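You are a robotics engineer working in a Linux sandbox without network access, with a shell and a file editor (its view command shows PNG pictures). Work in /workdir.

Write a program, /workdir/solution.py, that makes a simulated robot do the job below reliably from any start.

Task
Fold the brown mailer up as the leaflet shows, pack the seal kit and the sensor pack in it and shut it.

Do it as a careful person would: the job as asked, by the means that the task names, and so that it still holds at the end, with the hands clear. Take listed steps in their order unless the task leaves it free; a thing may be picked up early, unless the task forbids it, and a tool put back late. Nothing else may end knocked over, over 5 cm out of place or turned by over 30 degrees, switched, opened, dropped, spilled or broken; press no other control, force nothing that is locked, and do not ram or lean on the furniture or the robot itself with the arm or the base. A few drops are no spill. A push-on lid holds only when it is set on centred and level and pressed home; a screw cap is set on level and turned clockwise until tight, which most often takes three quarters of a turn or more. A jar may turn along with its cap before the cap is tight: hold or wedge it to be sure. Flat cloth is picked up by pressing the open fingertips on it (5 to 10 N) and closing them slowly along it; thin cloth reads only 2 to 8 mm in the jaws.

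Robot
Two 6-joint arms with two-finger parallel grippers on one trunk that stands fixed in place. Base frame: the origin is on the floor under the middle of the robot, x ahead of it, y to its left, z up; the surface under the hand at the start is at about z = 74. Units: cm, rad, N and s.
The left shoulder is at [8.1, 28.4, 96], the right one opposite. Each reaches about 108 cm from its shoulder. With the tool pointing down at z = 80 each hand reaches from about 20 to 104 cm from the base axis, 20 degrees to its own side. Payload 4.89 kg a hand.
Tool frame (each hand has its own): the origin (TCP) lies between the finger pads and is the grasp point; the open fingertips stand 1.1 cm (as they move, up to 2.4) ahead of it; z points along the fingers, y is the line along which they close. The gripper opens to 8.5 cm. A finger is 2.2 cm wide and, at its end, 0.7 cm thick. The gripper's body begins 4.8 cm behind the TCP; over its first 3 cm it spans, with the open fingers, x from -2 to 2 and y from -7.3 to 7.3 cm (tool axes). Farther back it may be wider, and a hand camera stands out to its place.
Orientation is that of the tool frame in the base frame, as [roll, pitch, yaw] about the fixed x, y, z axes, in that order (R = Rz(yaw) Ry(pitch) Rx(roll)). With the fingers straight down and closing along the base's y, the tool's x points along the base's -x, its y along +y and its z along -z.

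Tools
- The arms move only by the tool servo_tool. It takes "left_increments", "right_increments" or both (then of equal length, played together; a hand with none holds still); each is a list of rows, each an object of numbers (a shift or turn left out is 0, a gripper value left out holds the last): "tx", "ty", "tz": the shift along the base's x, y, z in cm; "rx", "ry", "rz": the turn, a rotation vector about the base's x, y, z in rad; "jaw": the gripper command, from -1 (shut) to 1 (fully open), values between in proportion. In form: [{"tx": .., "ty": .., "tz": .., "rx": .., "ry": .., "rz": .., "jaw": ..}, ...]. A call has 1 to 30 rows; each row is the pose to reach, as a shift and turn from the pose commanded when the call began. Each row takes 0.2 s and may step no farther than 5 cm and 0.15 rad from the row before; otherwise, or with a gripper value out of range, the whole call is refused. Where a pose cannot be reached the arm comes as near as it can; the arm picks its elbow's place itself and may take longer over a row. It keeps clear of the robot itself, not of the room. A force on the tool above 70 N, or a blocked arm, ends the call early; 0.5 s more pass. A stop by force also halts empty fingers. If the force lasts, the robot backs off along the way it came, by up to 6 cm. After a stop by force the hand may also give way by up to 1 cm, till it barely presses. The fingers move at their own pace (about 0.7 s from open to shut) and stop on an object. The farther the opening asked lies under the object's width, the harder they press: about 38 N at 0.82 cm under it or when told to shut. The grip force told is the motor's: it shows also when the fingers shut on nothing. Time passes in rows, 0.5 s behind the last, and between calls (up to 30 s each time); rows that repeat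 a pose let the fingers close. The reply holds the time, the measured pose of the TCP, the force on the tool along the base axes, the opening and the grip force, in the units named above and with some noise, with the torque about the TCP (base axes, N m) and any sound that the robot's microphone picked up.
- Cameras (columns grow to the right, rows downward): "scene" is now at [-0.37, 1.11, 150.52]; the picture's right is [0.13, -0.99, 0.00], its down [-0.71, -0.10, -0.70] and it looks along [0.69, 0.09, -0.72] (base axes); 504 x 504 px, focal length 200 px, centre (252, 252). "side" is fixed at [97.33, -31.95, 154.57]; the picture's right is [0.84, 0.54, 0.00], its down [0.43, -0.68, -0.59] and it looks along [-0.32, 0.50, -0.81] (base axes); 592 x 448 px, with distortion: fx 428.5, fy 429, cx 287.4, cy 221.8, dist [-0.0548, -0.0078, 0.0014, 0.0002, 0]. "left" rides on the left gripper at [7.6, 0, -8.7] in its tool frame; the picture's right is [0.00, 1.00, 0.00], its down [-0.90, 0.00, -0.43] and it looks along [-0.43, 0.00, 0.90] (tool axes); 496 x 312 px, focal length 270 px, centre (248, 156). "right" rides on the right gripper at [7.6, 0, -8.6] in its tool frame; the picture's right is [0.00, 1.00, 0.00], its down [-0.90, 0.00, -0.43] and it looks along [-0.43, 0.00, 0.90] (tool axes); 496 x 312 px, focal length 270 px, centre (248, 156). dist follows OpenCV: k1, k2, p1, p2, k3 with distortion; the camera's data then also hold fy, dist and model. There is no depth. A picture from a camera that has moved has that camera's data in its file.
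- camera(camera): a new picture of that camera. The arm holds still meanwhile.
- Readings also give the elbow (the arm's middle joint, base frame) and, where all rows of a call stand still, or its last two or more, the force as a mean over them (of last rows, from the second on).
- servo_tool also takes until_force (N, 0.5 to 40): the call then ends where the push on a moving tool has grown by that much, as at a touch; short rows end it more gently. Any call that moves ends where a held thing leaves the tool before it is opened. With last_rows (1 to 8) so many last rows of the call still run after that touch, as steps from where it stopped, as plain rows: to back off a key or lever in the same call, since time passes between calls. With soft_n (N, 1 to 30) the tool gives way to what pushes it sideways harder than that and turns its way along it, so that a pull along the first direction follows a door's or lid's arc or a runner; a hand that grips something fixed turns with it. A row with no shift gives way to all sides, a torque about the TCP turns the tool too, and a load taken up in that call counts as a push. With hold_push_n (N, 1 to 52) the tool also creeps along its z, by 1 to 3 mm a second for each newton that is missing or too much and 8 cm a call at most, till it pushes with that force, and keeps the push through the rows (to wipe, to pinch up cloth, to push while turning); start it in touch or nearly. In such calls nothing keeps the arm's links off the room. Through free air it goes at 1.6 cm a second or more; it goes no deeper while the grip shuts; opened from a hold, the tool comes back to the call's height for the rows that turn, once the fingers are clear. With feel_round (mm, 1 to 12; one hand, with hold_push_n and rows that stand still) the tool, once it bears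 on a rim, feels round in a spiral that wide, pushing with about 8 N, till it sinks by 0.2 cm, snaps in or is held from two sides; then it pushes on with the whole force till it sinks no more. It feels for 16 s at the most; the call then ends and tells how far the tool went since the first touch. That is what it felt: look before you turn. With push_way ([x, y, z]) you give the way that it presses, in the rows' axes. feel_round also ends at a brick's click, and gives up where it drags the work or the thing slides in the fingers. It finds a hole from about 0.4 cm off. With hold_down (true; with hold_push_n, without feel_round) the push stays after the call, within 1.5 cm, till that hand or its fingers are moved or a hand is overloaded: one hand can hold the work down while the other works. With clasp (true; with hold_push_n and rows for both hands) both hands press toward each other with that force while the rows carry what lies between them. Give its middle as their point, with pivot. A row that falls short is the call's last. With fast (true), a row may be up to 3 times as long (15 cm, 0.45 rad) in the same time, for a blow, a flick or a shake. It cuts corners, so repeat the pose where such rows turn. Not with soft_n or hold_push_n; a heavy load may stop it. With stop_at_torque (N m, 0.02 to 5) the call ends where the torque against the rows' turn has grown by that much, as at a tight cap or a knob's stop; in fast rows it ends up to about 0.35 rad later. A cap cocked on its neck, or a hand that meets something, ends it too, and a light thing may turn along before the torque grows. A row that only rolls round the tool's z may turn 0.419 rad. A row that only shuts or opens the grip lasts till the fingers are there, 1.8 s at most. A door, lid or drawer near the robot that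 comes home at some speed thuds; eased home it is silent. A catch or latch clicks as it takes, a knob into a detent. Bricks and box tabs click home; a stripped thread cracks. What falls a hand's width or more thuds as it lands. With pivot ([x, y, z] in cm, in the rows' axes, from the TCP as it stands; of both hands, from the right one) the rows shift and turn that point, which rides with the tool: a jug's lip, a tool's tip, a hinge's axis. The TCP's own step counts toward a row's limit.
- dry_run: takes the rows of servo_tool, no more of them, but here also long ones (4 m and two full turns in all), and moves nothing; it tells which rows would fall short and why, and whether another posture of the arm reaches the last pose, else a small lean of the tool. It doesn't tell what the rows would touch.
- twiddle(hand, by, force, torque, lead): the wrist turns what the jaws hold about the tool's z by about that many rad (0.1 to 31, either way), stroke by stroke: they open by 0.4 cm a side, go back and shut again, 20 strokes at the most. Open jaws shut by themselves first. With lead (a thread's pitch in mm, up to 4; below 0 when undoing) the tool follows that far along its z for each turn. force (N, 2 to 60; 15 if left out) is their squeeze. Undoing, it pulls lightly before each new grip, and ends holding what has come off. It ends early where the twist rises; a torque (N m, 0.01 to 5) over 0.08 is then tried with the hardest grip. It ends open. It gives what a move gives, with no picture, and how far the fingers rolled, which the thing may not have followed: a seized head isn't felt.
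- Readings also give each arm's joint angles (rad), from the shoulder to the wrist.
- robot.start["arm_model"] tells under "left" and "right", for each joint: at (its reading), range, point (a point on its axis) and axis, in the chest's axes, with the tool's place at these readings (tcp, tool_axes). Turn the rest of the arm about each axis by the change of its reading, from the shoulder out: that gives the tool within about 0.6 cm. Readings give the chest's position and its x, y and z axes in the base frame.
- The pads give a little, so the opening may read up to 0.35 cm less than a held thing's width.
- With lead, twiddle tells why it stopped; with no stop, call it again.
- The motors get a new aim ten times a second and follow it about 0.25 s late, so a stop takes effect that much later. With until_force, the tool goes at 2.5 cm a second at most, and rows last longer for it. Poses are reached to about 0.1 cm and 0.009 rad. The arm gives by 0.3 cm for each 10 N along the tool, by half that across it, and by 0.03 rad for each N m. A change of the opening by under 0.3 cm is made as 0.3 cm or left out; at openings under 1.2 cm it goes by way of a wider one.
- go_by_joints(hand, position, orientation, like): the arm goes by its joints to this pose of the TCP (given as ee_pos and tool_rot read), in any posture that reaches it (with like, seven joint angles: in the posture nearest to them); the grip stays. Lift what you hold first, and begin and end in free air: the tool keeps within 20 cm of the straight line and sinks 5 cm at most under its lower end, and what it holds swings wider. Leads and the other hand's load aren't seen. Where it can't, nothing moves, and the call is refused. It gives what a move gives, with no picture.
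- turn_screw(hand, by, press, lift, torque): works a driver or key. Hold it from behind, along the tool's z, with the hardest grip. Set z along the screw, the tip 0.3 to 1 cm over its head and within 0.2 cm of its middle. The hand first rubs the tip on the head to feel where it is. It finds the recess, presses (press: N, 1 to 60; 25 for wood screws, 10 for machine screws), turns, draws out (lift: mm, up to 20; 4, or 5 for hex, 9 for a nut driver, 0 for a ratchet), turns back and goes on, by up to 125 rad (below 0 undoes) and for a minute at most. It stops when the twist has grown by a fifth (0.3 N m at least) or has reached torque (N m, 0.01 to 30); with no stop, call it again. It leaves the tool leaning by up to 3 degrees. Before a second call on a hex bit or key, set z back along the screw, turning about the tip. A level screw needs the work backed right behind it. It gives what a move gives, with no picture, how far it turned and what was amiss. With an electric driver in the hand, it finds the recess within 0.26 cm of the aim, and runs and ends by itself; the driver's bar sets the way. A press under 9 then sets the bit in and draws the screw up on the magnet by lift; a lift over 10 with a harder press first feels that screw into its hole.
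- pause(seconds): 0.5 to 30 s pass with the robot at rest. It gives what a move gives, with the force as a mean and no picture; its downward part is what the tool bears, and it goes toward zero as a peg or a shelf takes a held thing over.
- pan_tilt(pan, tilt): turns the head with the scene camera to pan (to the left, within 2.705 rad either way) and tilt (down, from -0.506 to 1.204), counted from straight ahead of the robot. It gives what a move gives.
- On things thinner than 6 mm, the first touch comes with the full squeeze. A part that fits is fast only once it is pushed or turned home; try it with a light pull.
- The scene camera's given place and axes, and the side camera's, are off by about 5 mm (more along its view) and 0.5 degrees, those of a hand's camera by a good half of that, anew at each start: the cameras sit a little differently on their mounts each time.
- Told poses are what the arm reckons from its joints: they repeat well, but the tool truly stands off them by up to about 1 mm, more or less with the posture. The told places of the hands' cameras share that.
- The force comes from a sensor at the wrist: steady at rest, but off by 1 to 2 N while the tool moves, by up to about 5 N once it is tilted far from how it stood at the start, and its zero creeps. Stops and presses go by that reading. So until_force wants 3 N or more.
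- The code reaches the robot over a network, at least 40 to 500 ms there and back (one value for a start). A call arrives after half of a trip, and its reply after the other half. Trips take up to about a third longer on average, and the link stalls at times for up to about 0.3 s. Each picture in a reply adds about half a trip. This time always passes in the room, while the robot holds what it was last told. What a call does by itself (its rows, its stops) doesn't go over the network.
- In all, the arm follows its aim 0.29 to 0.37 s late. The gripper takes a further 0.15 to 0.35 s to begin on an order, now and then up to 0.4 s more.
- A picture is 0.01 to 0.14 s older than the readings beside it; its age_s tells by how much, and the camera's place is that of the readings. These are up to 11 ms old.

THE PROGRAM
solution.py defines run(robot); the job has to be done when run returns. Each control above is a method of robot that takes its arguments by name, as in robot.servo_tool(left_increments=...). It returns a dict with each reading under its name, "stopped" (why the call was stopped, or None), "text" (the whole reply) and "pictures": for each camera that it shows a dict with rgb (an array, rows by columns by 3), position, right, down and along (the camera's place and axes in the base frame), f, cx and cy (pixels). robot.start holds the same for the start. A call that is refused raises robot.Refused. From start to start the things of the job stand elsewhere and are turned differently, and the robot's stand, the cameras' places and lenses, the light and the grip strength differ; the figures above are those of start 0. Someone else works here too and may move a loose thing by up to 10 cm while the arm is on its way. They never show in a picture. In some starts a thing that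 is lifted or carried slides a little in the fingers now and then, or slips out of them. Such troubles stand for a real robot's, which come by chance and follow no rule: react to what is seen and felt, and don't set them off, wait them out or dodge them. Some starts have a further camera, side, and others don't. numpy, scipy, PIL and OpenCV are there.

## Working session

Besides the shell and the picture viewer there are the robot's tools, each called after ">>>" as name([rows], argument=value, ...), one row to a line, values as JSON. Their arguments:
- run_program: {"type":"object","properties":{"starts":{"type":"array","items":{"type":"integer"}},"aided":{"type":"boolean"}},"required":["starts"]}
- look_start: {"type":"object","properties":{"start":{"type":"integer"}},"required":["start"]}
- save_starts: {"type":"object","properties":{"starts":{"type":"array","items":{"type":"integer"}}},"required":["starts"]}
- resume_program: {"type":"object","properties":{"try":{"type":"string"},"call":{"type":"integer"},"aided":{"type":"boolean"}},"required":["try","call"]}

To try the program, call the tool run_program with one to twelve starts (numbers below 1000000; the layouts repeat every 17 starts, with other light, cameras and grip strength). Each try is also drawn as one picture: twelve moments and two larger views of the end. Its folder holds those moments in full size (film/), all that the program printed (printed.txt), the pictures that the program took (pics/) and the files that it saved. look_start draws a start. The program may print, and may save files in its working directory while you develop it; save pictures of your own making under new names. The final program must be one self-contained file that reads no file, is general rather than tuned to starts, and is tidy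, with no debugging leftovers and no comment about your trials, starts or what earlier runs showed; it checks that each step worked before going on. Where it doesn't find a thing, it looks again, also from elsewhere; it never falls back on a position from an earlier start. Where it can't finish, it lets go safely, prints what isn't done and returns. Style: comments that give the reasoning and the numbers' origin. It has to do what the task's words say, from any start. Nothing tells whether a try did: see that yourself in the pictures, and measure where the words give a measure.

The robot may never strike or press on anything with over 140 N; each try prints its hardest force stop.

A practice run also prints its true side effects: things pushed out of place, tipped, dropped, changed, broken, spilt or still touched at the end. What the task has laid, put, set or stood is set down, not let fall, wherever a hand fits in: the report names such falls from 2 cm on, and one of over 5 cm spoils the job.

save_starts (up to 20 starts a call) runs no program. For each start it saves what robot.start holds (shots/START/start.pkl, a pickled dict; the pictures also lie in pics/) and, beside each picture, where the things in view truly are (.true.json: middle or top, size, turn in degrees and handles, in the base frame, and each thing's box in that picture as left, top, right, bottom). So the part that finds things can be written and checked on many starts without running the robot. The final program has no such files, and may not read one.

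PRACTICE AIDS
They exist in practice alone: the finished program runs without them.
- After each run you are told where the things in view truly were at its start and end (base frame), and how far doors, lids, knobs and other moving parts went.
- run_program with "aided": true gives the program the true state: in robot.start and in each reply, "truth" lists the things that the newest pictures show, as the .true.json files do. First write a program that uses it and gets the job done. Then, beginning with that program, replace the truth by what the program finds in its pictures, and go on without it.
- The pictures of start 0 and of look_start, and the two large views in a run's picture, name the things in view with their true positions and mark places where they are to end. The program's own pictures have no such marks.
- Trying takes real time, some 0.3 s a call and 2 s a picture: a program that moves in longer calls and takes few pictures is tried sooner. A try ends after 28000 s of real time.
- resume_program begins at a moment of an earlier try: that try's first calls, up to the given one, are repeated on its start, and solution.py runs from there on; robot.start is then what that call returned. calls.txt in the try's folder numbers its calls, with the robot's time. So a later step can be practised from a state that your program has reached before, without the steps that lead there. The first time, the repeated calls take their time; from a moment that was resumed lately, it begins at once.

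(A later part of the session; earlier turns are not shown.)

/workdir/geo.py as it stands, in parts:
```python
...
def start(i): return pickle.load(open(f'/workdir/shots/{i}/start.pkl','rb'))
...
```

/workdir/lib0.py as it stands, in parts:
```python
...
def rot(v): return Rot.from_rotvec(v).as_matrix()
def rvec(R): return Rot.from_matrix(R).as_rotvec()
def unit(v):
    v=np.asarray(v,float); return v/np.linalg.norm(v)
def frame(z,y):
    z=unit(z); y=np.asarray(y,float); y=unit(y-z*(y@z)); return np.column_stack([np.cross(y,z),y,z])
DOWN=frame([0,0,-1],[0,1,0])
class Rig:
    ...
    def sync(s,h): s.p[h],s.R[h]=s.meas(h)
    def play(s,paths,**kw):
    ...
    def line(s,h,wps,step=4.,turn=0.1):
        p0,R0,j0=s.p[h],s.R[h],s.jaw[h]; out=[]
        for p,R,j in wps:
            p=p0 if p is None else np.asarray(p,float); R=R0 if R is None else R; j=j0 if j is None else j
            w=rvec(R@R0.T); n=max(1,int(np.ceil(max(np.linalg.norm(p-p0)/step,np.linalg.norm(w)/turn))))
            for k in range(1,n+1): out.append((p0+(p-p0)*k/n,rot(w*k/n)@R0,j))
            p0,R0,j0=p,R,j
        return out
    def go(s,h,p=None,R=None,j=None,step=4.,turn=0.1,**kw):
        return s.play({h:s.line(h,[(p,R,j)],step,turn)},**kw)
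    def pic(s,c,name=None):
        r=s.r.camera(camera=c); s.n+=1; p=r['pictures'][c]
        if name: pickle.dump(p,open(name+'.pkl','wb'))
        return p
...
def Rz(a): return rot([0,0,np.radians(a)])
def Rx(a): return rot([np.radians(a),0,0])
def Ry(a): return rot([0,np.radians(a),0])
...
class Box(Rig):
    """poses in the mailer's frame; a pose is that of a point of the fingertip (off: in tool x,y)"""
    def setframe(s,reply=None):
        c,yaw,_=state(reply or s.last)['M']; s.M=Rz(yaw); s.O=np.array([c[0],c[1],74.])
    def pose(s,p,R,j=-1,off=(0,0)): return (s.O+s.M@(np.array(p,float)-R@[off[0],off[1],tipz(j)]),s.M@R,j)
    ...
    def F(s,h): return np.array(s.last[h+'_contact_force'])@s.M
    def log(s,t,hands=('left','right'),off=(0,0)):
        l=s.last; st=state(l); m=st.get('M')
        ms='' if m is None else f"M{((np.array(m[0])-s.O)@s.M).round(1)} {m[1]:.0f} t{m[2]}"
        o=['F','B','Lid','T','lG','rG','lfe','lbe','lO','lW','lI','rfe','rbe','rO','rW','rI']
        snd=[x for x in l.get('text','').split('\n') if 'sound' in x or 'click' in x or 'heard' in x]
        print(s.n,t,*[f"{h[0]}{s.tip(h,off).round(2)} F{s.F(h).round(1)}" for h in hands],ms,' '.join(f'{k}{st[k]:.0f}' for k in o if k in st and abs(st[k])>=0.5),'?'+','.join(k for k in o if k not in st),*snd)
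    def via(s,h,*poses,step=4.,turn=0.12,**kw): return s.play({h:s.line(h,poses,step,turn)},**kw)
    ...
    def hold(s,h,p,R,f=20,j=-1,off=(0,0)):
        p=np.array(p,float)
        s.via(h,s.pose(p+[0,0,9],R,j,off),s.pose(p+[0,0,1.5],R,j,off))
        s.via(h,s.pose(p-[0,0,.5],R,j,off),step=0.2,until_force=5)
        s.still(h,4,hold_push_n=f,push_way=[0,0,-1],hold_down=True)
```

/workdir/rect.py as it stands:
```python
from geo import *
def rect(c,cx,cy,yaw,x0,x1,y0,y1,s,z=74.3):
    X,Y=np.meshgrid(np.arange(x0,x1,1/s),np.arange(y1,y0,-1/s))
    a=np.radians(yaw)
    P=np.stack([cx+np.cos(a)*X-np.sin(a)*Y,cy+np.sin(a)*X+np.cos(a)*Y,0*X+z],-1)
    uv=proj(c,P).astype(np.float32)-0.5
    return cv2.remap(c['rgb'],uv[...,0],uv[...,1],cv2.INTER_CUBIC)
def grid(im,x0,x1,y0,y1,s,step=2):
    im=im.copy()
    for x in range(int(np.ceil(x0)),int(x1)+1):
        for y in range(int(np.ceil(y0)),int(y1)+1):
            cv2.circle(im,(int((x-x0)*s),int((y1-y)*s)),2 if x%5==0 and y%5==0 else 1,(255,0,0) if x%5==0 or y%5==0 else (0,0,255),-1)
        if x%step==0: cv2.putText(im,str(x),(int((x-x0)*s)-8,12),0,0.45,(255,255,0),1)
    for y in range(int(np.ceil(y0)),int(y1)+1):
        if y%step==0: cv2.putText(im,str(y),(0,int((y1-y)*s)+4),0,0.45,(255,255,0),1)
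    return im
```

>>> run_program(starts=[3], aided=true)

```text
start 3: the program ran to its end; ended at 121 s after 30 calls; force stops 0; side effects: spares box is still touched; picture: runs/008_start3/film.png
truly, at the start (base frame, cm): brown mailer middle [62.1, -1.8, 74.1], turned -99.0 degrees; seal kit middle [66.8, 29.9, 74.8], turned -10.0 degrees; brown mailer inside top [62.5, -1.9, 74.3], turned -99.0 degrees; sensor pack middle [63.5, -27.0, 74.8], turned -110.0 degrees; brown mailer right inner wall middle [59.4, -19.3, 74.1], turned to 0.0 degrees (shut 90.0, open 0.0); brown mailer right wall top middle [59.9, -16.3, 74.1], turned to 0.0 degrees (shut 90.0, open 0.0); brown mailer right front ear middle [52.7, -11.3, 74.1], turned to -0.0 degrees (shut 90.0, open 0.0); brown mailer right outer wall middle [60.3, -13.3, 74.1], turned to -0.0 degrees (shut 90.0, open 0.0); brown mailer left inner wall middle [64.8, 15.7, 74.1], turned to 0.0 degrees (shut 90.0, open 0.0); brown mailer left wall top middle [64.3, 12.7, 74.1], turned to 0.0 degrees (shut 90.0, open 0.0); brown mailer right back ear middle [68.2, -13.7, 74.1], turned to 0.0 degrees (shut 90.0, open 0.0); brown mailer left front ear middle [56.0, 10.0, 74.1], turned to -0.0 degrees (shut 90.0, open 0.0); brown mailer left outer wall middle [63.8, 9.7, 74.1], turned to -0.0 degrees (shut 90.0, open 0.0); brown mailer front wall middle [54.2, -0.6, 74.1], turned to 0.0 degrees (shut 90.0, open 0.0); brown mailer right lid wing middle [76.4, -13.8, 74.1], turned to 0.0 degrees (shut 90.0, open 0.0); brown mailer left back ear middle [71.5, 7.6, 74.1], turned to 0.0 degrees (shut 90.0, open 0.0)
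truly, at the end (base frame, cm): brown mailer middle [62.6, -1.9, 74.1], turned -99.0 degrees; seal kit middle [66.8, 29.9, 74.8], turned -10.0 degrees; brown mailer inside top [63.0, -2.0, 74.3], turned -99.0 degrees; sensor pack middle [63.7, -27.2, 74.8], turned -114.0 degrees; brown mailer back wall middle [70.5, -3.1, 74.2], turned to 0.1 degrees (shut 90.0, open 0.0); brown mailer front wall middle [55.8, -0.9, 76.3], turned to 53.2 degrees (shut 90.0, open 0.0); brown mailer right back ear middle [68.8, -13.8, 74.2], turned to 0.3 degrees (shut 90.0, open 0.0); brown mailer left back ear middle [72.0, 7.6, 74.2], turned to 0.3 degrees (shut 90.0, open 0.0); brown mailer left front ear middle [57.5, 9.7, 76.2], turned to -0.0 degrees (shut 90.0, open 0.0); brown mailer lid middle [78.3, -4.3, 74.2], turned to -0.1 degrees (shut 90.0, open 0.0); brown mailer right front ear middle [54.3, -11.6, 76.2], turned to -0.0 degrees (shut 90.0, open 0.0); brown mailer right outer wall middle [60.9, -13.4, 74.2], turned to 0.8 degrees (shut 90.0, open 0.0); brown mailer left outer wall middle [64.3, 9.5, 74.2], turned to 0.8 degrees (shut 90.0, open 0.0); brown mailer right wall top middle [60.4, -16.5, 74.2], turned to 0.0 degrees (shut 90.0, open 0.0); brown mailer right lid wing middle [76.9, -13.9, 74.2], turned to 0.0 degrees (shut 90.0, open 0.0); brown mailer left wall top middle [64.8, 12.6, 74.2], turned to -0.0 degrees (shut 90.0, open 0.0)
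truly, parts that move: brown mailer right inner wall turns from 90 (shut) to 0 (open) degrees: 0 at the start, 0 to 0 on the way, 0 at the end; brown mailer right wall top turns from 90 (shut) to 0 (open) degrees: 0 at the start, 0 to 0 on the way, 0 at the end; brown mailer right front ear turns from 90 (shut) to 0 (open) degrees: -0 at the start, -0 to -0 on the way, -0 at the end; brown mailer right outer wall turns from 90 (shut) to 0 (open) degrees: -0 at the start, -0 to 2.3 on the way, 0.8 at the end; brown mailer left inner wall turns from 90 (shut) to 0 (open) degrees: 0 at the start, 0 to 0 on the way, 0 at the end; brown mailer left wall top turns from 90 (shut) to 0 (open) degrees: 0 at the start, 0 to 0 on the way, -0 at the end; brown mailer right back ear turns from 90 (shut) to 0 (open) degrees: 0 at the start, 0 to 0.3 on the way, 0.3 at the end; brown mailer left front ear turns from 90 (shut) to 0 (open) degrees: -0 at the start, -0 to -0 on the way, -0 at the end
-0.2 -0.4] M[0.  0.  0.1] -99 t0  ?T,lfe,lI,rI
6 touch r[  2.98 -11.47   0.04] F[ 0.1 -0.6  1.8] M[0.  0.  0.1] -99 t0  ?T,lG,lI,rI
7 edge r[  2.98 -10.66   0.04] F[ 0.8 -2.3  1.5] M[-0.   0.1  0.1] -99 t0  ?T,lG,lI,rI
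8 push r[  3.04 -10.55   0.06] F[ 0.6 -9.5  2.5] M[0.1 0.1 0.1] -98 t0  ?T,lG,lI,rI
9 lift r[  3.04 -10.33   0.9 ] F[ 1.4 -6.7 -2.7] M[0.1 0.3 0.2] -98 t0 F8 ?T,lG,lI,rI
10 yaw0 r[  3.01 -10.38   0.87] F[ 1.  -8.9 -1.7] M[0.1 0.3 0.2] -98 t0 F8 ?T,lG,lI,rI
11 yaw- r[ -2.64 -10.32   0.1 ] F[ 0.2 -7.1 -2.7] M[0.1 0.3 0.2] -98 t0 F8 ?T,lG,lI,rI
12 ramp r[-2.73 -9.91  1.43] F[  3.4 -11.8  24.5] M[0.  0.4 0.4] -98 t3 F10 B3 lO0 rO0 ?T,lG,lI,rI
STOP stopped in row 5 (right hand): the held thing left the tool; the commanded pose is now the measured one
13 in r[-2.78 -9.21  1.57] F[ 0.7 -1.9  4.3] M[0.  0.4 0.6] -98 t5 F11 B5 lO1 rO1 ?T,lG,lI,rI
14 to 20 r[-2.86 -9.26  1.55] F[ 1.  -0.7  7.2] M[0.  0.4 0.6] -98 t5 F11 B5 lO1 rO1 ?T,lG,lI,rI
15 back r[-2.88 -9.27  1.57] F[ 1.9  3.7 25.6] M[0.  0.4 0.6] -98 t5 F11 B5 lO1 rO1 ?T,lG,lI,rI
16 to 30 r[-2.79 -9.1   1.94] F[ 1.3 -4.9 -0.7] M[0.  0.5 0.7] -98 t6 F12 B6 lO1 rO1 ?T,lG,lI,rI
17 back r[-2.82 -9.21  1.59] F[ 2.9  6.4 25.7] M[0.  0.5 0.6] -98 t5 F11 B5 lO1 rO1 ?T,lG,lI,rI
STOP stopped in row 2 (right hand): the held thing left the tool; the commanded pose is now the measured one
18 to 45 r[-2.83 -9.24  1.59] F[ 1.1 -2.1  4.2] M[0.  0.5 0.6] -98 t5 F11 B5 lO1 rO1 ?T,lG,lI,rI
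19 back r[-2.86 -9.24  1.59] F[ 2.4  6.2 22.1] M[0.  0.5 0.6] -98 t5 F11 B5 lO1 rO1 ?T,lG,lI,rI
20 to 60 r[-2.93 -7.6   3.62] F[ 1.2 -5.6 -0.8] M[0.  0.6 1.1] -98 t11 F25 B11 lO2 rO2 ?T,lG,lI,rI
21 back r[-2.9  -9.27  1.6 ] F[ 1.8  5.5 22.1] M[0.  0.5 0.3] -99 t2 F19 B2 lO1 rO1 ?T,lG,lI,rI
22 to 75 r[-2.92 -6.54  4.06] F[-1.  -6.8  0.3] M[0.  0.5 0.6] -99 t5 F57 B5 lO1 rO1 ?T,lG,lI,rI
23 back r[-2.89 -9.27  1.6 ] F[ 2.1  6.5 23.2] M[0.  0.5 0.1] -98 t0 F27 lO1 rO1 ?T,lG,lI,rI
24 to 90 r[-2.92 -5.36  4.37] F[ 0.  -5.3  3. ] M[0.  0.5 0.1] -99 t0 F84 lO1 rO1 ?T,lG,lI,rI
25 back r[-2.92 -9.21  1.57] F[ 2.2  6.5 23.2] M[0.  0.5 0.1] -99 t0 F42 lO1 rO1 ?T,lG,lI,rI
26 to 110 r[-2.85 -3.86  4.23] F[ 0.5 -5.2  3.6] M[0.  0.5 0.1] -99 t0 F105 lO1 rO1 ?T,lG,lI,rI
27 back r[-2.89 -9.18  1.6 ] F[ 1.8  6.4 23.7] M[0.  0.5 0.1] -99 t0 F53 lO1 rO1 ?T,lG,lI,rI
28 wait r[-2.89 -9.18  1.6 ] F[ 1.7  6.4 23.8] M[0.  0.5 0.1] -99 t0 F53 lO1 rO1 ?T,lG,lI,rI
29 wait r[-2.89 -9.18  1.6 ] F[ 2.3  6.4 24. ] M[0.  0.5 0.1] -99 t0 F53 lO1 rO1 ?T,lG,lI,rI
```

```bash
cd /workdir; cat lib0.py > solution.py; cat >> solution.py <<'EOF'
def run(robot):
    g=Box(robot); g.setframe(); g.jaw['left']=0.6
    D=frame([0,0,-1],[-1,0,0])
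    g.go('left',g.p['left']+[0,0,3]); g.hold('left',[0,9,0.3],Rx(-25)@D,25,j=0.6); g.log('hold')
    h='right'; j=0
    A=(-1.1,0)
    def Q(t,r=4.3):
        a=np.interp(t,[50,110,180],[45,35,10]); t=np.radians(t)
        return g.pose([0,-5.25-r*np.cos(t)-0.14*np.sin(t),0.14+r*np.sin(t)-0.14*np.cos(t)],Rx(a)@D,j,A if t<2.4 else (-1.1,0))
    g.via(h,Q(40))
    for a in (120,135,150,160,170,178):
        g.via(h,*[Q(t) for t in np.linspace(50,a,14)],step=0.6); g.log(f'to {a}',[h],A)
        if g.F(h)[2]>30: a=999
        g.via(h,*[Q(t) for t in np.linspace(min(a,180),50,14)],step=0.8); g.log(f'back',[h],A)
        if a==999: break
EOF
```

```text
(no output)
```

>>> resume_program(try="008_start3", call=27, aided=true)

```text
start 3: the program ran to its end; ended at 104 s after 9 calls; force stops 0; side effects: spares box front is still touched; spares box back is still touched; picture: runs/009_start3/film.png
truly, at the start (base frame, cm): brown mailer middle [62.1, -1.8, 74.1], turned -99.0 degrees; seal kit middle [66.8, 29.9, 74.8], turned -10.0 degrees; brown mailer inside top [62.5, -1.9, 74.3], turned -99.0 degrees; sensor pack middle [63.5, -27.0, 74.8], turned -110.0 degrees; brown mailer right inner wall middle [59.4, -19.3, 74.1], turned to 0.0 degrees (shut 90.0, open 0.0); brown mailer right wall top middle [59.9, -16.3, 74.1], turned to 0.0 degrees (shut 90.0, open 0.0); brown mailer right front ear middle [52.7, -11.3, 74.1], turned to -0.0 degrees (shut 90.0, open 0.0); brown mailer right outer wall middle [60.3, -13.3, 74.1], turned to -0.0 degrees (shut 90.0, open 0.0); brown mailer left inner wall middle [64.8, 15.7, 74.1], turned to 0.0 degrees (shut 90.0, open 0.0); brown mailer left wall top middle [64.3, 12.7, 74.1], turned to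 0.0 degrees (shut 90.0, open 0.0); brown mailer right back ear middle [68.2, -13.7, 74.1], turned to 0.0 degrees (shut 90.0, open 0.0); brown mailer left front ear middle [56.0, 10.0, 74.1], turned to -0.0 degrees (shut 90.0, open 0.0); brown mailer left outer wall middle [63.8, 9.7, 74.1], turned to -0.0 degrees (shut 90.0, open 0.0); brown mailer front wall middle [54.2, -0.6, 74.1], turned to 0.0 degrees (shut 90.0, open 0.0); brown mailer right lid wing middle [76.4, -13.8, 74.1], turned to 0.0 degrees (shut 90.0, open 0.0); brown mailer left back ear middle [71.5, 7.6, 74.1], turned to 0.0 degrees (shut 90.0, open 0.0)
truly, at the end (base frame, cm): brown mailer middle [62.8, -1.9, 74.1], turned -98.0 degrees; seal kit middle [66.8, 29.9, 74.8], turned -10.0 degrees; brown mailer inside top [63.2, -2.0, 74.3], turned -98.0 degrees; sensor pack middle [63.8, -27.2, 74.8], turned -115.0 degrees; brown mailer front wall middle [57.6, -1.2, 76.9], turned to 89.4 degrees (shut 90.0, open 0.0); brown mailer back wall middle [70.7, -3.1, 74.1], turned to -0.0 degrees (shut 90.0, open 0.0); brown mailer lid middle [78.5, -4.2, 74.2], turned to 0.1 degrees (shut 90.0, open 0.0); brown mailer left front ear middle [59.1, 9.5, 76.8], turned to -0.0 degrees (shut 90.0, open 0.0); brown mailer right back ear middle [69.0, -13.7, 74.2], turned to 0.3 degrees (shut 90.0, open 0.0); brown mailer right front ear middle [56.0, -11.8, 76.8], turned to -0.0 degrees (shut 90.0, open 0.0); brown mailer left back ear middle [72.1, 7.6, 74.2], turned to 0.3 degrees (shut 90.0, open 0.0); brown mailer right lid wing middle [77.1, -13.8, 74.2], turned to 0.2 degrees (shut 90.0, open 0.0); brown mailer left lid wing middle [79.9, 5.3, 74.2], turned to 0.2 degrees (shut 90.0, open 0.0);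 brown mailer tuck flap middle [85.8, -5.3, 74.2], turned to -0.0 degrees (shut 90.0, open 0.0); brown mailer left outer wall middle [64.5, 9.5, 74.2], turned to 0.7 degrees (shut 90.0, open 0.0); brown mailer right outer wall middle [61.1, -13.4, 74.2], turned to 0.7 degrees (shut 90.0, open 0.0)
truly, parts that move: brown mailer right inner wall turns from 90 (shut) to 0 (open) degrees: 0 at the start, 0 to 0 on the way, 0 at the end; brown mailer right wall top turns from 90 (shut) to 0 (open) degrees: 0 at the start, 0 to 0 on the way, 0 at the end; brown mailer right front ear turns from 90 (shut) to 0 (open) degrees: -0 at the start, -0 to -0 on the way, -0 at the end; brown mailer right outer wall turns from 90 (shut) to 0 (open) degrees: -0 at the start, -0 to 2.3 on the way, 0.7 at the end; brown mailer left inner wall turns from 90 (shut) to 0 (open) degrees: 0 at the start, 0 to 0 on the way, 0 at the end; brown mailer left wall top turns from 90 (shut) to 0 (open) degrees: 0 at the start, 0 to 0 on the way, -0 at the end; brown mailer right back ear turns from 90 (shut) to 0 (open) degrees: 0 at the start, 0 to 0.3 on the way, 0.3 at the end; brown mailer left front ear turns from 90 (shut) to 0 (open) degrees: -0 at the start, -0 to -0 on the way, -0 at the end
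STOP stopped in row 1 (left hand): the held thing left the tool; the commanded pose is now the measured one
4 hold l[0.03 9.   0.76] F[-3.2 -5.9 23.9] r[ -0.07 -10.48   0.82] F[ 0.6 -0.8  1.8] M[ 0.  -0.1  0.2] -99 t0 F53 lO1 rO1 ?lW,lI,rW,rI
6 to 120 r[-0.   -6.93  4.24] F[-0.1 -2.8  1.4] M[ 0.  -0.1  0.3] -99 t2 F68 B2 lO1 rO1 ?lW,lI,rW,rI
7 back r[  0.08 -11.86   3.67] F[ 0.3 -0.2  1.3] M[ 0.  -0.1  0.2] -99 t0 F53 lO1 rO1 ?lW,lI,rW,rI
8 to 135 r[-0.04 -6.28  5.51] F[  2.4 -12.   44.6] M[-0.   0.1  0.1] -98 t0 F78 lO1 rO1 ?lW,lI,rW,rI
STOP stopped in row 4 (right hand): the held thing left the tool; the commanded pose is now the measured one
9 back r[ 0.01 -5.21  1.27] F[ 1.2 -8.6  2.9] M[-0.   0.2  0.1] -98 t0 F90 lO1 rO1 ?lW,lI,rW,rI
```

```bash
cd /workdir; cat lib0.py > solution.py; cat >> solution.py <<'EOF'
def run(robot):
    g=Box(robot); g.setframe(); g.jaw['left']=0.6
    D=frame([0,0,-1],[-1,0,0])
    g.go('left',g.p['left']+[0,0,3]); g.hold('left',[0,9,0.3],Rx(-25)@D,25,j=0.6); g.log('hold')
    h='right'; j=0
    A=(-1.1,0)
    def Q(t,r=4.3):
        a=np.interp(t,[50,110,180],[45,35,10]); t=np.radians(t)
        return g.pose([0,-5.25-r*np.cos(t)-0.14*np.sin(t),0.14+r*np.sin(t)-0.14*np.cos(t)],Rx(a)@D,j,A)
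    g.via(h,Q(40)); g.log('40',[h],A)
    rows=[]
    for t in np.linspace(50,170,14):
        p,R,_=Q(t); d=p-g.p[h]; w=rvec(R@g.R[h].T); rows.append(dict(zip(('tx','ty','tz','rx','ry','rz'),map(float,[*d,*w]))))
    r=robot.dry_run(right_increments=rows); print(r)
    g.via(h,*[Q(t) for t in np.linspace(50,120,14)],step=0.6); print({k:v for k,v in g.last.items() if k not in ('truth','pictures','text')}); print(g.last['text'][:400])
    g.pic('side'); g.pic('scene')
EOF
```

```text
(no output)
```

>>> resume_program(try="008_start3", call=27, aided=false)

```text
start 3: the program crashed; ended at 83 s after 0 calls; force stops 0; side effects: spares box is still touched; picture: runs/010_start3/film.png
truly, at the start (base frame, cm): brown mailer middle [62.1, -1.8, 74.1], turned -99.0 degrees; seal kit middle [66.8, 29.9, 74.8], turned -10.0 degrees; brown mailer inside top [62.5, -1.9, 74.3], turned -99.0 degrees; sensor pack middle [63.5, -27.0, 74.8], turned -110.0 degrees; brown mailer right inner wall middle [59.4, -19.3, 74.1], turned to 0.0 degrees (shut 90.0, open 0.0); brown mailer right wall top middle [59.9, -16.3, 74.1], turned to 0.0 degrees (shut 90.0, open 0.0); brown mailer right front ear middle [52.7, -11.3, 74.1], turned to -0.0 degrees (shut 90.0, open 0.0); brown mailer right outer wall middle [60.3, -13.3, 74.1], turned to -0.0 degrees (shut 90.0, open 0.0); brown mailer left inner wall middle [64.8, 15.7, 74.1], turned to 0.0 degrees (shut 90.0, open 0.0); brown mailer left wall top middle [64.3, 12.7, 74.1], turned to 0.0 degrees (shut 90.0, open 0.0); brown mailer right back ear middle [68.2, -13.7, 74.1], turned to 0.0 degrees (shut 90.0, open 0.0); brown mailer left front ear middle [56.0, 10.0, 74.1], turned to -0.0 degrees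 (shut 90.0, open 0.0); brown mailer left outer wall middle [63.8, 9.7, 74.1], turned to -0.0 degrees (shut 90.0, open 0.0); brown mailer front wall middle [54.2, -0.6, 74.1], turned to 0.0 degrees (shut 90.0, open 0.0); brown mailer right lid wing middle [76.4, -13.8, 74.1], turned to 0.0 degrees (shut 90.0, open 0.0); brown mailer left back ear middle [71.5, 7.6, 74.1], turned to 0.0 degrees (shut 90.0, open 0.0)
truly, at the end (base frame, cm): brown mailer middle [62.6, -1.9, 74.1], turned -99.0 degrees; seal kit middle [66.8, 29.9, 74.8], turned -10.0 degrees; brown mailer inside top [63.0, -2.0, 74.3], turned -99.0 degrees; sensor pack middle [63.7, -27.2, 74.8], turned -114.0 degrees; brown mailer back wall middle [70.5, -3.1, 74.2], turned to 0.2 degrees (shut 90.0, open 0.0); brown mailer front wall middle [55.8, -0.9, 76.3], turned to 53.2 degrees (shut 90.0, open 0.0); brown mailer right back ear middle [68.8, -13.8, 74.2], turned to 0.3 degrees (shut 90.0, open 0.0); brown mailer left back ear middle [72.0, 7.6, 74.2], turned to 0.3 degrees (shut 90.0, open 0.0); brown mailer left front ear middle [57.5, 9.7, 76.2], turned to -0.0 degrees (shut 90.0, open 0.0); brown mailer lid middle [78.3, -4.3, 74.2], turned to -0.0 degrees (shut 90.0, open 0.0); brown mailer right front ear middle [54.3, -11.6, 76.2], turned to -0.0 degrees (shut 90.0, open 0.0); brown mailer right outer wall middle [60.9, -13.4, 74.2], turned to 0.8 degrees (shut 90.0, open 0.0); brown mailer left outer wall middle [64.3, 9.5, 74.2], turned to 0.8 degrees (shut 90.0, open 0.0); brown mailer right wall top middle [60.4, -16.5, 74.2], turned to 0.0 degrees (shut 90.0, open 0.0); brown mailer right lid wing middle [76.9, -13.9, 74.2], turned to 0.0 degrees (shut 90.0, open 0.0); brown mailer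 left wall top middle [64.8, 12.6, 74.2], turned to -0.0 degrees (shut 90.0, open 0.0)
truly, parts that move: brown mailer right inner wall turns from 90 (shut) to 0 (open) degrees: 0 at the start, 0 to 0 on the way, 0 at the end; brown mailer right wall top turns from 90 (shut) to 0 (open) degrees: 0 at the start, 0 to 0 on the way, 0 at the end; brown mailer right front ear turns from 90 (shut) to 0 (open) degrees: -0 at the start, -0 to -0 on the way, -0 at the end; brown mailer right outer wall turns from 90 (shut) to 0 (open) degrees: -0 at the start, -0 to 0.8 on the way, 0.8 at the end; brown mailer left inner wall turns from 90 (shut) to 0 (open) degrees: 0 at the start, 0 to 0 on the way, 0 at the end; brown mailer left wall top turns from 90 (shut) to 0 (open) degrees: 0 at the start, 0 to 0 on the way, -0 at the end; brown mailer right back ear turns from 90 (shut) to 0 (open) degrees: 0 at the start, 0 to 0.3 on the way, 0.3 at the end; brown mailer left front ear turns from 90 (shut) to 0 (open) degrees: -0 at the start, -0 to -0 on the way, -0 at the end
Traceback (most recent call last):
  File "solution.py", line 100, in run
    g=Box(robot); g.setframe(); g.jaw['left']=0.6
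                  ~~~~~~~~~~^^
  File "solution.py", line 81, in setframe
    c,yaw,_=state(reply or s.last)['M']; s.M=Rz(yaw); s.O=np.array([c[0],c[1],74.])
            ~~~~~~~~~~~~~~~~~~~~~~^^^^^
KeyError: 'M'
```

>>> resume_program(try="008_start3", call=27, aided=true)

```text
start 3: the program ran to its end; ended at 95 s after 9 calls; force stops 0; side effects: spares box front is still touched; spares box back is still touched; picture: runs/011_start3/film.png
truly, at the start (base frame, cm): brown mailer middle [62.1, -1.8, 74.1], turned -99.0 degrees; seal kit middle [66.8, 29.9, 74.8], turned -10.0 degrees; brown mailer inside top [62.5, -1.9, 74.3], turned -99.0 degrees; sensor pack middle [63.5, -27.0, 74.8], turned -110.0 degrees; brown mailer right inner wall middle [59.4, -19.3, 74.1], turned to 0.0 degrees (shut 90.0, open 0.0); brown mailer right wall top middle [59.9, -16.3, 74.1], turned to 0.0 degrees (shut 90.0, open 0.0); brown mailer right front ear middle [52.7, -11.3, 74.1], turned to -0.0 degrees (shut 90.0, open 0.0); brown mailer right outer wall middle [60.3, -13.3, 74.1], turned to -0.0 degrees (shut 90.0, open 0.0); brown mailer left inner wall middle [64.8, 15.7, 74.1], turned to 0.0 degrees (shut 90.0, open 0.0); brown mailer left wall top middle [64.3, 12.7, 74.1], turned to 0.0 degrees (shut 90.0, open 0.0); brown mailer right back ear middle [68.2, -13.7, 74.1], turned to 0.0 degrees (shut 90.0, open 0.0); brown mailer left front ear middle [56.0, 10.0, 74.1], turned to -0.0 degrees (shut 90.0, open 0.0); brown mailer left outer wall middle [63.8, 9.7, 74.1], turned to -0.0 degrees (shut 90.0, open 0.0); brown mailer front wall middle [54.2, -0.6, 74.1], turned to 0.0 degrees (shut 90.0, open 0.0); brown mailer right lid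 wing middle [76.4, -13.8, 74.1], turned to 0.0 degrees (shut 90.0, open 0.0); brown mailer left back ear middle [71.5, 7.6, 74.1], turned to 0.0 degrees (shut 90.0, open 0.0)
truly, at the end (base frame, cm): brown mailer middle [62.5, -1.9, 74.3], turned -99.0 degrees; brown mailer inside top [62.9, -1.9, 74.4], turned -99.0 degrees; sensor pack middle [63.7, -27.2, 74.8], turned -114.0 degrees; brown mailer back wall middle [70.4, -3.1, 74.1], turned to 1.6 degrees (shut 90.0, open 0.0); brown mailer front wall middle [56.3, -1.0, 77.0], turned to 66.3 degrees (shut 90.0, open 0.0); brown mailer lid middle [78.1, -4.2, 74.1], turned to 0.0 degrees (shut 90.0, open 0.0); brown mailer right back ear middle [68.6, -13.7, 74.2], turned to 0.3 degrees (shut 90.0, open 0.0); brown mailer left front ear middle [57.9, 9.7, 76.9], turned to -0.0 degrees (shut 90.0, open 0.0); brown mailer left back ear middle [71.8, 7.6, 74.2], turned to 0.3 degrees (shut 90.0, open 0.0); brown mailer right front ear middle [54.7, -11.6, 76.9], turned to -0.0 degrees (shut 90.0, open 0.0); brown mailer right lid wing middle [76.8, -13.8, 74.2], turned to 0.1 degrees (shut 90.0, open 0.0); brown mailer left lid wing middle [79.6, 5.3, 74.2], turned to 0.1 degrees (shut 90.0, open 0.0); brown mailer tuck flap middle [85.5, -5.3, 74.2], turned to -0.0 degrees (shut 90.0, open 0.0); brown mailer right outer wall middle [60.8, -13.4, 74.3], turned to 0.8 degrees (shut 90.0, open 0.0); brown mailer left outer wall middle [64.2, 9.6, 74.3], turned to 0.7 degrees (shut 90.0, open 0.0); brown mailer right wall top middle [60.3, -16.4, 74.4], turned to 0.0 degrees (shut 90.0, open 0.0)
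truly, parts that move: brown mailer right inner wall turns from 90 (shut) to 0 (open) degrees: 0 at the start, 0 to 0 on the way, 0 at the end; brown mailer right wall top turns from 90 (shut) to 0 (open) degrees: 0 at the start, 0 to 0 on the way, 0 at the end; brown mailer right front ear turns from 90 (shut) to 0 (open) degrees: -0 at the start, -0 to -0 on the way, -0 at the end; brown mailer right outer wall turns from 90 (shut) to 0 (open) degrees: -0 at the start, -0 to 0.8 on the way, 0.8 at the end; brown mailer left inner wall turns from 90 (shut) to 0 (open) degrees: 0 at the start, 0 to 0 on the way, 0 at the end; brown mailer left wall top turns from 90 (shut) to 0 (open) degrees: 0 at the start, 0 to 0 on the way, -0 at the end; brown mailer right back ear turns from 90 (shut) to 0 (open) degrees: 0 at the start, 0 to 0.3 on the way, 0.3 at the end; brown mailer left front ear turns from 90 (shut) to 0 (open) degrees: -0 at the start, -0 to -0 on the way, -0 at the end
wn mailer right front ear', 'centre': [54.1, -11.5, 76.3], 'handles': [[54.1, -13.3, 75.9]], 'moves': 'turns', 'axis': [-0.59, 0.09, 0.8], 'pivot': [54.3, -9.3, 76.4], 'now': -0.0, 'shut_open': [90.0, 0.0]}, {'name': 'brown mailer left lid wing', 'centre': [79.6, 5.3, 74.2], 'handles': [[81.0, 7.0, 74.2]], 'moves': 'turns', 'axis': [0.99, -0.15, 0.0], 'pivot': [79.1, 3.4, 74.1], 'now': 0.1, 'shut_open': [90.0, 0.0]}, {'name': 'brown mailer tuck flap', 'centre': [85.5, -5.3, 74.2], 'handles': [[87.1, -5.6, 74.2]], 'moves': 'turns', 'axis': [-0.15, -0.99, 0.0], 'pivot': [83.1, -5.0, 74.2], 'now': -0.0, 'shut_open': [90.0, 0.0]}, {'name': 'brown mailer right outer wall', 'centre': [60.7, -13.4, 74.2], 'moves': 'turns', 'axis': [-0.99, 0.15, 0.0], 'pivot': [61.2, -10.6, 74.2], 'now': 0.8, 'shut_open':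 [90.0, 0.0]}, {'name': 'brown mailer left outer wall', 'centre': [64.2, 9.6, 74.2], 'moves': 'turns', 'axis': [0.99, -0.15, 0.0], 'pivot': [63.8, 6.8, 74.2], 'now': 0.7, 'shut_open': [90.0, 0.0]}], 'pictures': {}}
{'stopped': None, 'clock': 94.5, 'left_ee_pos': [72.08, -3.44, 76.16], 'left_tool_rot': [3.137, -0.434, 2.986], 'left_contact_force': [-5.9, 3.7, 25.1], 'left_still pressing with': 25, 'left_wrist_torque': [0.11, 0.16, 0.03], 'left_finger_gap': 7.04, 'left_gripper_force': 7.8, 'left_joint angles': [0.403, 1.281, 0.0, 0.442, 1.3, 1.471, 0.227], 'left_elbow': [43.2, 25.31, 108.09], 'right_ee_pos': [53.39, -0.45, 78.98], 'right_tool_rot': [-3.136, 0.736, 2.993], 'right_contact_force': [-2.9, -1.1, 0.9], 'right_wrist_torque': [0.05, 0.0, 0.09], 'right_finger_gap': 4.24, 'right_gripper_force': 0.1, 'right_joint angles': [0.702, 0.728, 0.0, 2.005, 3.267, 2.103, 0.703], 'right_elbow': [27.09, -23.21, 127.81], 'right hand out of reach, approached as far as the arm can': 'row 7 (row 7: the arm would meet the other arm; short by 0.7 cm and 0.017 rad)', "right joints allow a turn about the tool's z of": [2.269, -3.665], 'chest position': [-0.06, 0.01, 96.0], 'chest axes': [[1.0, 0.0, 0.0008], [0.0, 1.0, -0.0001], [-0.0008, 0.0001, 1.0]], 'head pan, tilt': [0.054, 0.85]}
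clock: 94.5
left_ee_pos: [72.08, -3.44, 76.16]
left_tool_rot: [3.137, -0.434, 2.986]
left_contact_force: [-5.9, 3.7, 25.1]
left_still pressing with: 25
left_wrist_torque: [0.11, 0.16, 0.03]
left_finger_gap: 7.04
left_gripper_force: 7.8
left_joint angles: [0.403, 1.281, 0.0, 0.442, 1.3, 1.471, 0.227]
left_elbow: [43.2, 25.31, 108.09]
right_ee_pos: [53.39, -0.45, 78.98]
right_tool_rot: [-3.136, 0.73
```

```bash
cd /workdir; python3 -c "
from rect import *
ims=[]
for i in range(17):
    s=start(i); b=(-60,60,30,120,3.2)
    im=rect(s['pictures']['scene'],0,0,-90,*b,z=74).copy()
    for x in range(40,120,10):
        v=int((120-x)*3.2); cv2.line(im,(0,v),(12,v),(255,255,0),1); cv2.putText(im,str(x),(12,v+4),0,0.35,(255,255,0),1)
        for y in range(-40,41,20): cv2.circle(im,(int((60-y)*3.2),v),1,(255,0,0),-1)
    cv2.putText(im,str(i),(340,25),0,0.8,(255,0,0),2); ims.append(im)
while len(ims)%5: ims.append(0*ims[0])
cv2.imwrite('my/rects.png',np.vstack([np.hstack(ims[i:i+5]) for i in range(0,len(ims),5)])[:,:,::-1])
"
```

```text
(no output)
```

View /workdir/my/rects.png

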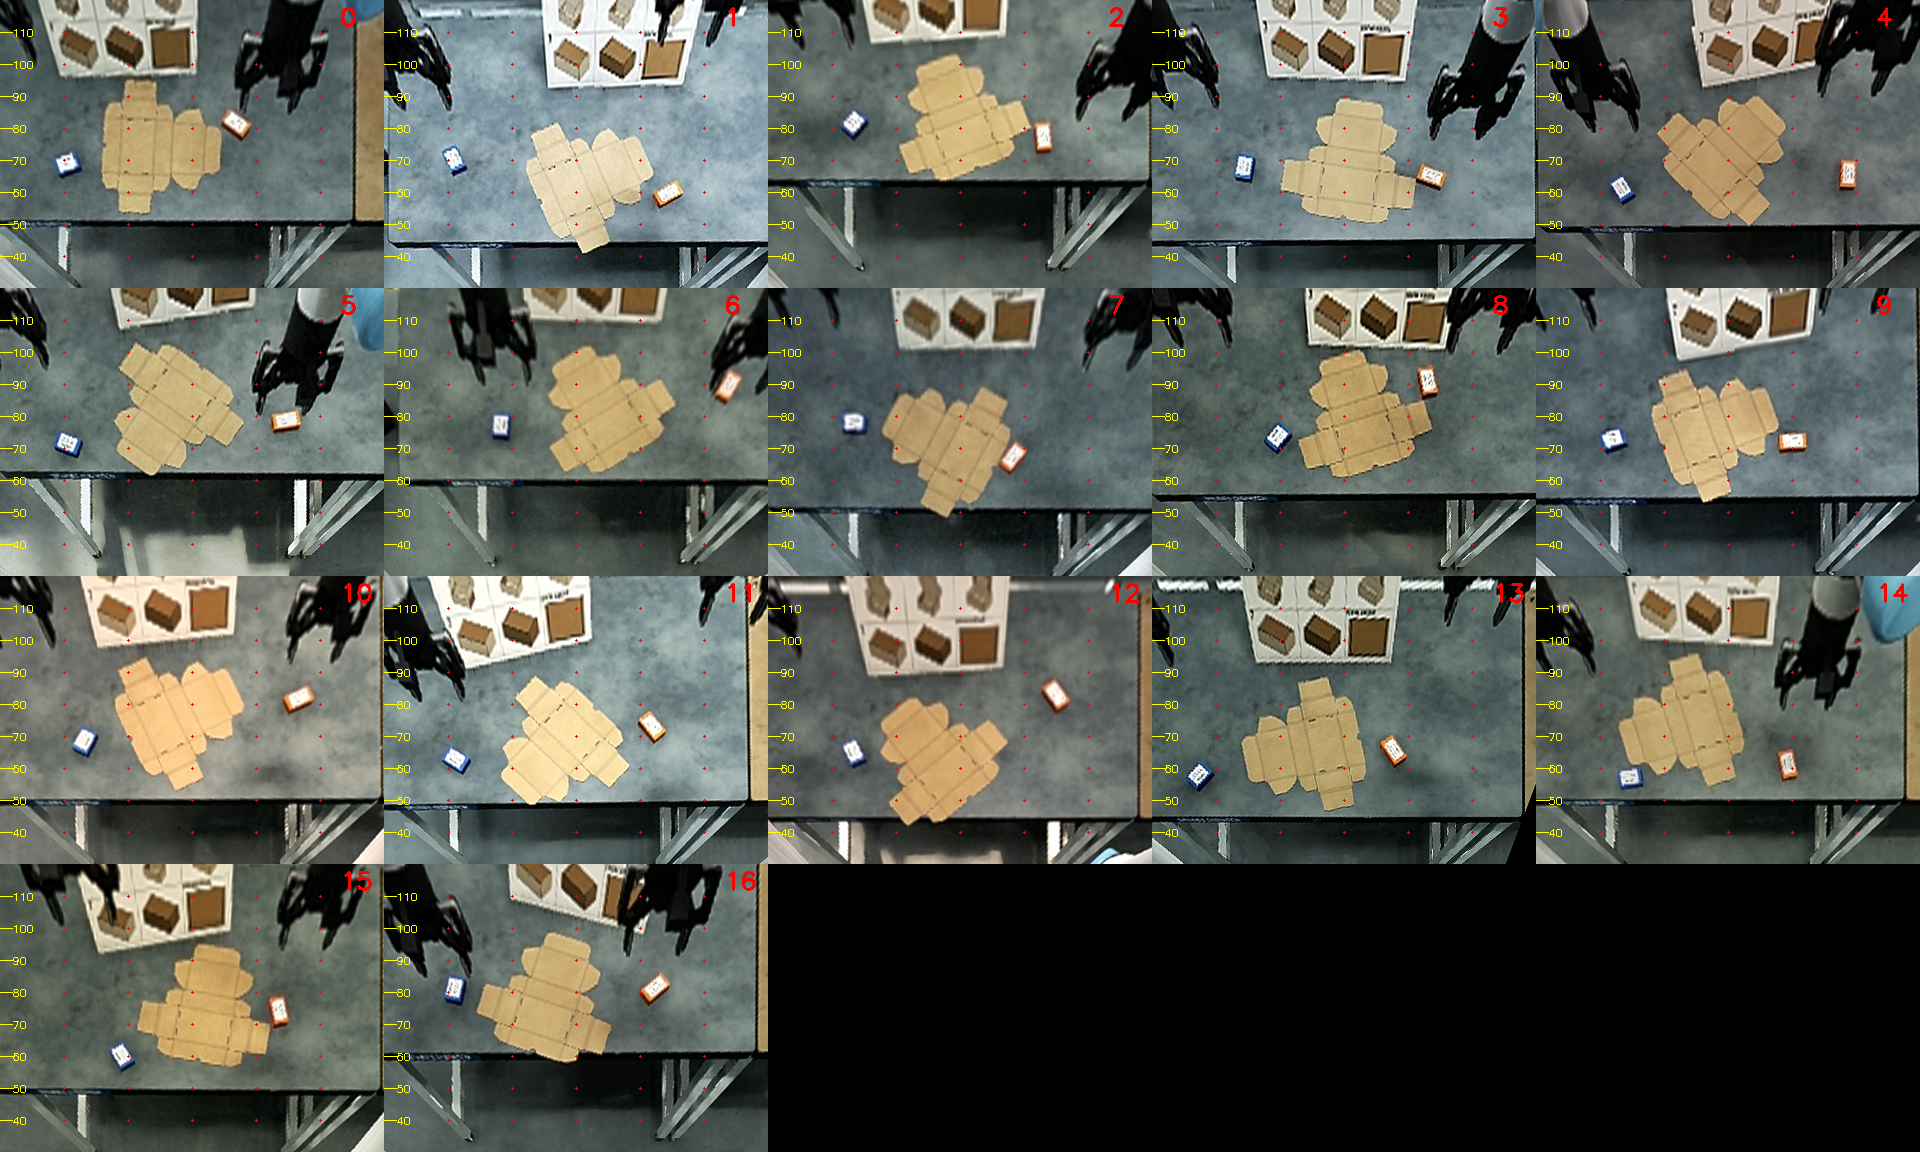

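```bash
cd /workdir; cat > kin.py <<'EOF'
from lib0 import *
import geo
AM=geo.start(0)['arm_model']; IDX=[0,1,3,4,5,6]
def hat(a): return np.array([[0,-a[2],a[1]],[a[2],0,-a[0]],[-a[1],a[0],0]])
class Arm:
    def __init__(s,h):
        m=AM[h]; s.h=h; s.q0=np.array(m['at'])[IDX]; s.pt=np.array(m['point'])[IDX]+[0,0,96]; s.ax=np.array([unit(a) for a in np.array(m['axis'])[IDX]])
        s.lim=np.array(m['range'])[IDX]; s.tcp=np.array(m['tcp'])+[0,0,96]; s.R0=np.array(m['tool_axes']).T; s.K=[hat(a) for a in s.ax]
    def fk(s,q):
        R=np.eye(3);t=np.zeros(3);P=[];A=[]
        for i in range(6):
            P.append(R@s.pt[i]+t);A.append(R@s.ax[i])
            d=q[i]-s.q0[i];K=s.K[i];r=np.eye(3)+np.sin(d)*K+(1-np.cos(d))*K@K
            t=t+R@(s.pt[i]-r@s.pt[i]);R=R@r
        return R@s.tcp+t,R@s.R0,np.array(P),np.array(A)
    def ik(s,p,R,q,it=30):
        q=np.array(q,float)
        for _ in range(it):
            p0,R0,P,A=s.fk(q); e=np.r_[p-p0,30*rvec(R@R0.T)]
            if e@e<1e-4: break
            J=np.vstack([np.cross(A,p0-P).T,30*A.T]); dq=J.T@np.linalg.solve(J@J.T+1.0*np.eye(6),e)
            q=np.clip(q+dq*min(1,0.4/np.abs(dq).max()),s.lim[:,0],s.lim[:,1])
        return q,np.linalg.norm(e)
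    def reach(s,p,R,q=None):
        """follow a straight line from the start posture, as the servo would"""
        q=s.q0 if q is None else q; p0,R0,_,_=s.fk(q); w=rvec(R@R0.T)
        for k in (0.25,0.5,0.75): q,_=s.ik(p0+(p-p0)*k,rot(w*k)@R0,q,4)
        return s.ik(p,R,q)
    def caps(s,q,j=-1):
        p,R,P,A=s.fk(q); T=lambda *v:p+R@np.array(v,float); g=(j+1)*2.125
        w2=P[4]; w3=T(0,0,-24.2); w1=P[3]; u=unit(w2-w1)
        wk=np.interp(j,[-1,0,1],[5.2,5.7,6.3])
        return {'upper':(P[1],P[2]+(P[1]-P[2])@A[1]*A[1],6),'fore':(P[2],P[3],4.5),'w1':(w1-5*u,w1+5*u,4.5),'w12':(w1,w2,4.2),'w2':(w2-2.5*unit(w3-w2),w3,4.2),'w3':(T(0,0,-27),T(0,0,-13),4.0),
          'body':(T(0,0,-13),T(0,0,-8),3.0),'box':(T(-3.3,0,-9),T(-3.3,0,-11),1.9),'cam':(T(4,0,-12),T(8.3,0,-10),1.7),'kn':(T(0,-wk,-6.5),T(0,wk,-6.5),1.6),
          'ka':(T(0,wk,-6.5),T(0,g+2,-3),1.4),'kb':(T(0,-wk,-6.5),T(0,-g-2,-3),1.4),'fa':(T(0,g+.6,-3),T(0,g+.5,1),1.1),'fb':(T(0,-g-.6,-3),T(0,-g-.5,1),1.1)}
def segd(a,b,c,d):
    u,v,w=b-a,d-c,a-c;A,B,C,D,E=u@u,u@v,v@v,u@w,v@w;den=A*C-B*B
    s=np.clip((B*E-C*D)/den,0,1) if den>1e-9 else 0;t=np.clip((B*s+E)/C,0,1);s=np.clip((B*t-D)/A,0,1)
    return np.linalg.norm(w+s*u-t*v)
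ARM={h:Arm(h) for h in ('left','right')}
def clear(ql,qr,jl=-1,jr=-1):
    a,b=ARM['left'].caps(ql,jl),ARM['right'].caps(qr,jr)
    return min((segd(x[0],x[1],y[0],y[1])-x[2]-y[2],n,m) for n,x in a.items() for m,y in b.items())
def low(h,q,j=-1):
    return min((min(c[0][2],c[1][2])-c[2]-74,n) for n,c in ARM[h].caps(q,j).items() if n[0] not in 'fk' or n=='fore')
if __name__=='__main__':
    ql=np.array([0.403, 1.281, 0.0, 0.442, 1.3, 1.471, 0.227])[IDX]; qr=np.array([0.702, 0.728, 0.0, 2.005, 3.267, 2.103, 0.703])[IDX]
    print(ARM['left'].fk(ql)[0],ARM['right'].fk(qr)[0],clear(ql,qr,0.6,0))
EOF
python3 kin.py
cat lib0.py > solution.py; cat >> solution.py <<'EOF'
def run(robot):
    g=Rig(robot); rng=np.random.default_rng(1); out=[]
    for k in range(14):
        RL=Rx(rng.uniform(-50,5))@Ry(rng.uniform(-20,20))@Rz(rng.uniform(-110,110))@DOWN
        RR=Rx(rng.uniform(-5,50))@Ry(rng.uniform(-20,20))@Rz(rng.uniform(-110,110))@DOWN
        if k<5: RL=Rz(rng.uniform(-110,110))@DOWN; RR=Rz(rng.uniform(-110,110))@DOWN
        if k>9: RL=Rx(-55)@Rz(rng.uniform(-110,110))@DOWN; RR=Rx(40)@Rz(rng.uniform(-110,110))@DOWN
        j=rng.choice([-1,0,1])
        g.play({'left':g.line('left',[([60,16,100],RL,j)]),'right':g.line('right',[([60,-16,100],RR,j)])}); g.sync('left'); g.sync('right')
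        g.play({'left':g.line('left',[([60,0,100],None,j)])}); g.sync('left')
        g.play({'right':g.line('right',[([60+rng.uniform(-3,3),0,100],None,j)],step=1)}); g.sync('right'); g.sync('left')
        l=g.last; out.append((l['left_joint angles'],l['right_joint angles'],j,[v for k_,v in l.items() if 'reach' in k_],l['stopped']))
        g.play({'left':g.line('left',[([60,20,100],None,j),(None,DOWN,j)]),'right':g.line('right',[([60,-20,100],None,j),(None,DOWN,j)])}); g.sync('left'); g.sync('right')
    pickle.dump(out,open('meet.pkl','wb'))
EOF
```

```text
[72.19707271 -3.41725073 76.13750908] [53.44520657 -0.41101758 78.90394994] (np.float64(4.490012351980365), 'upper', 'w3')
```

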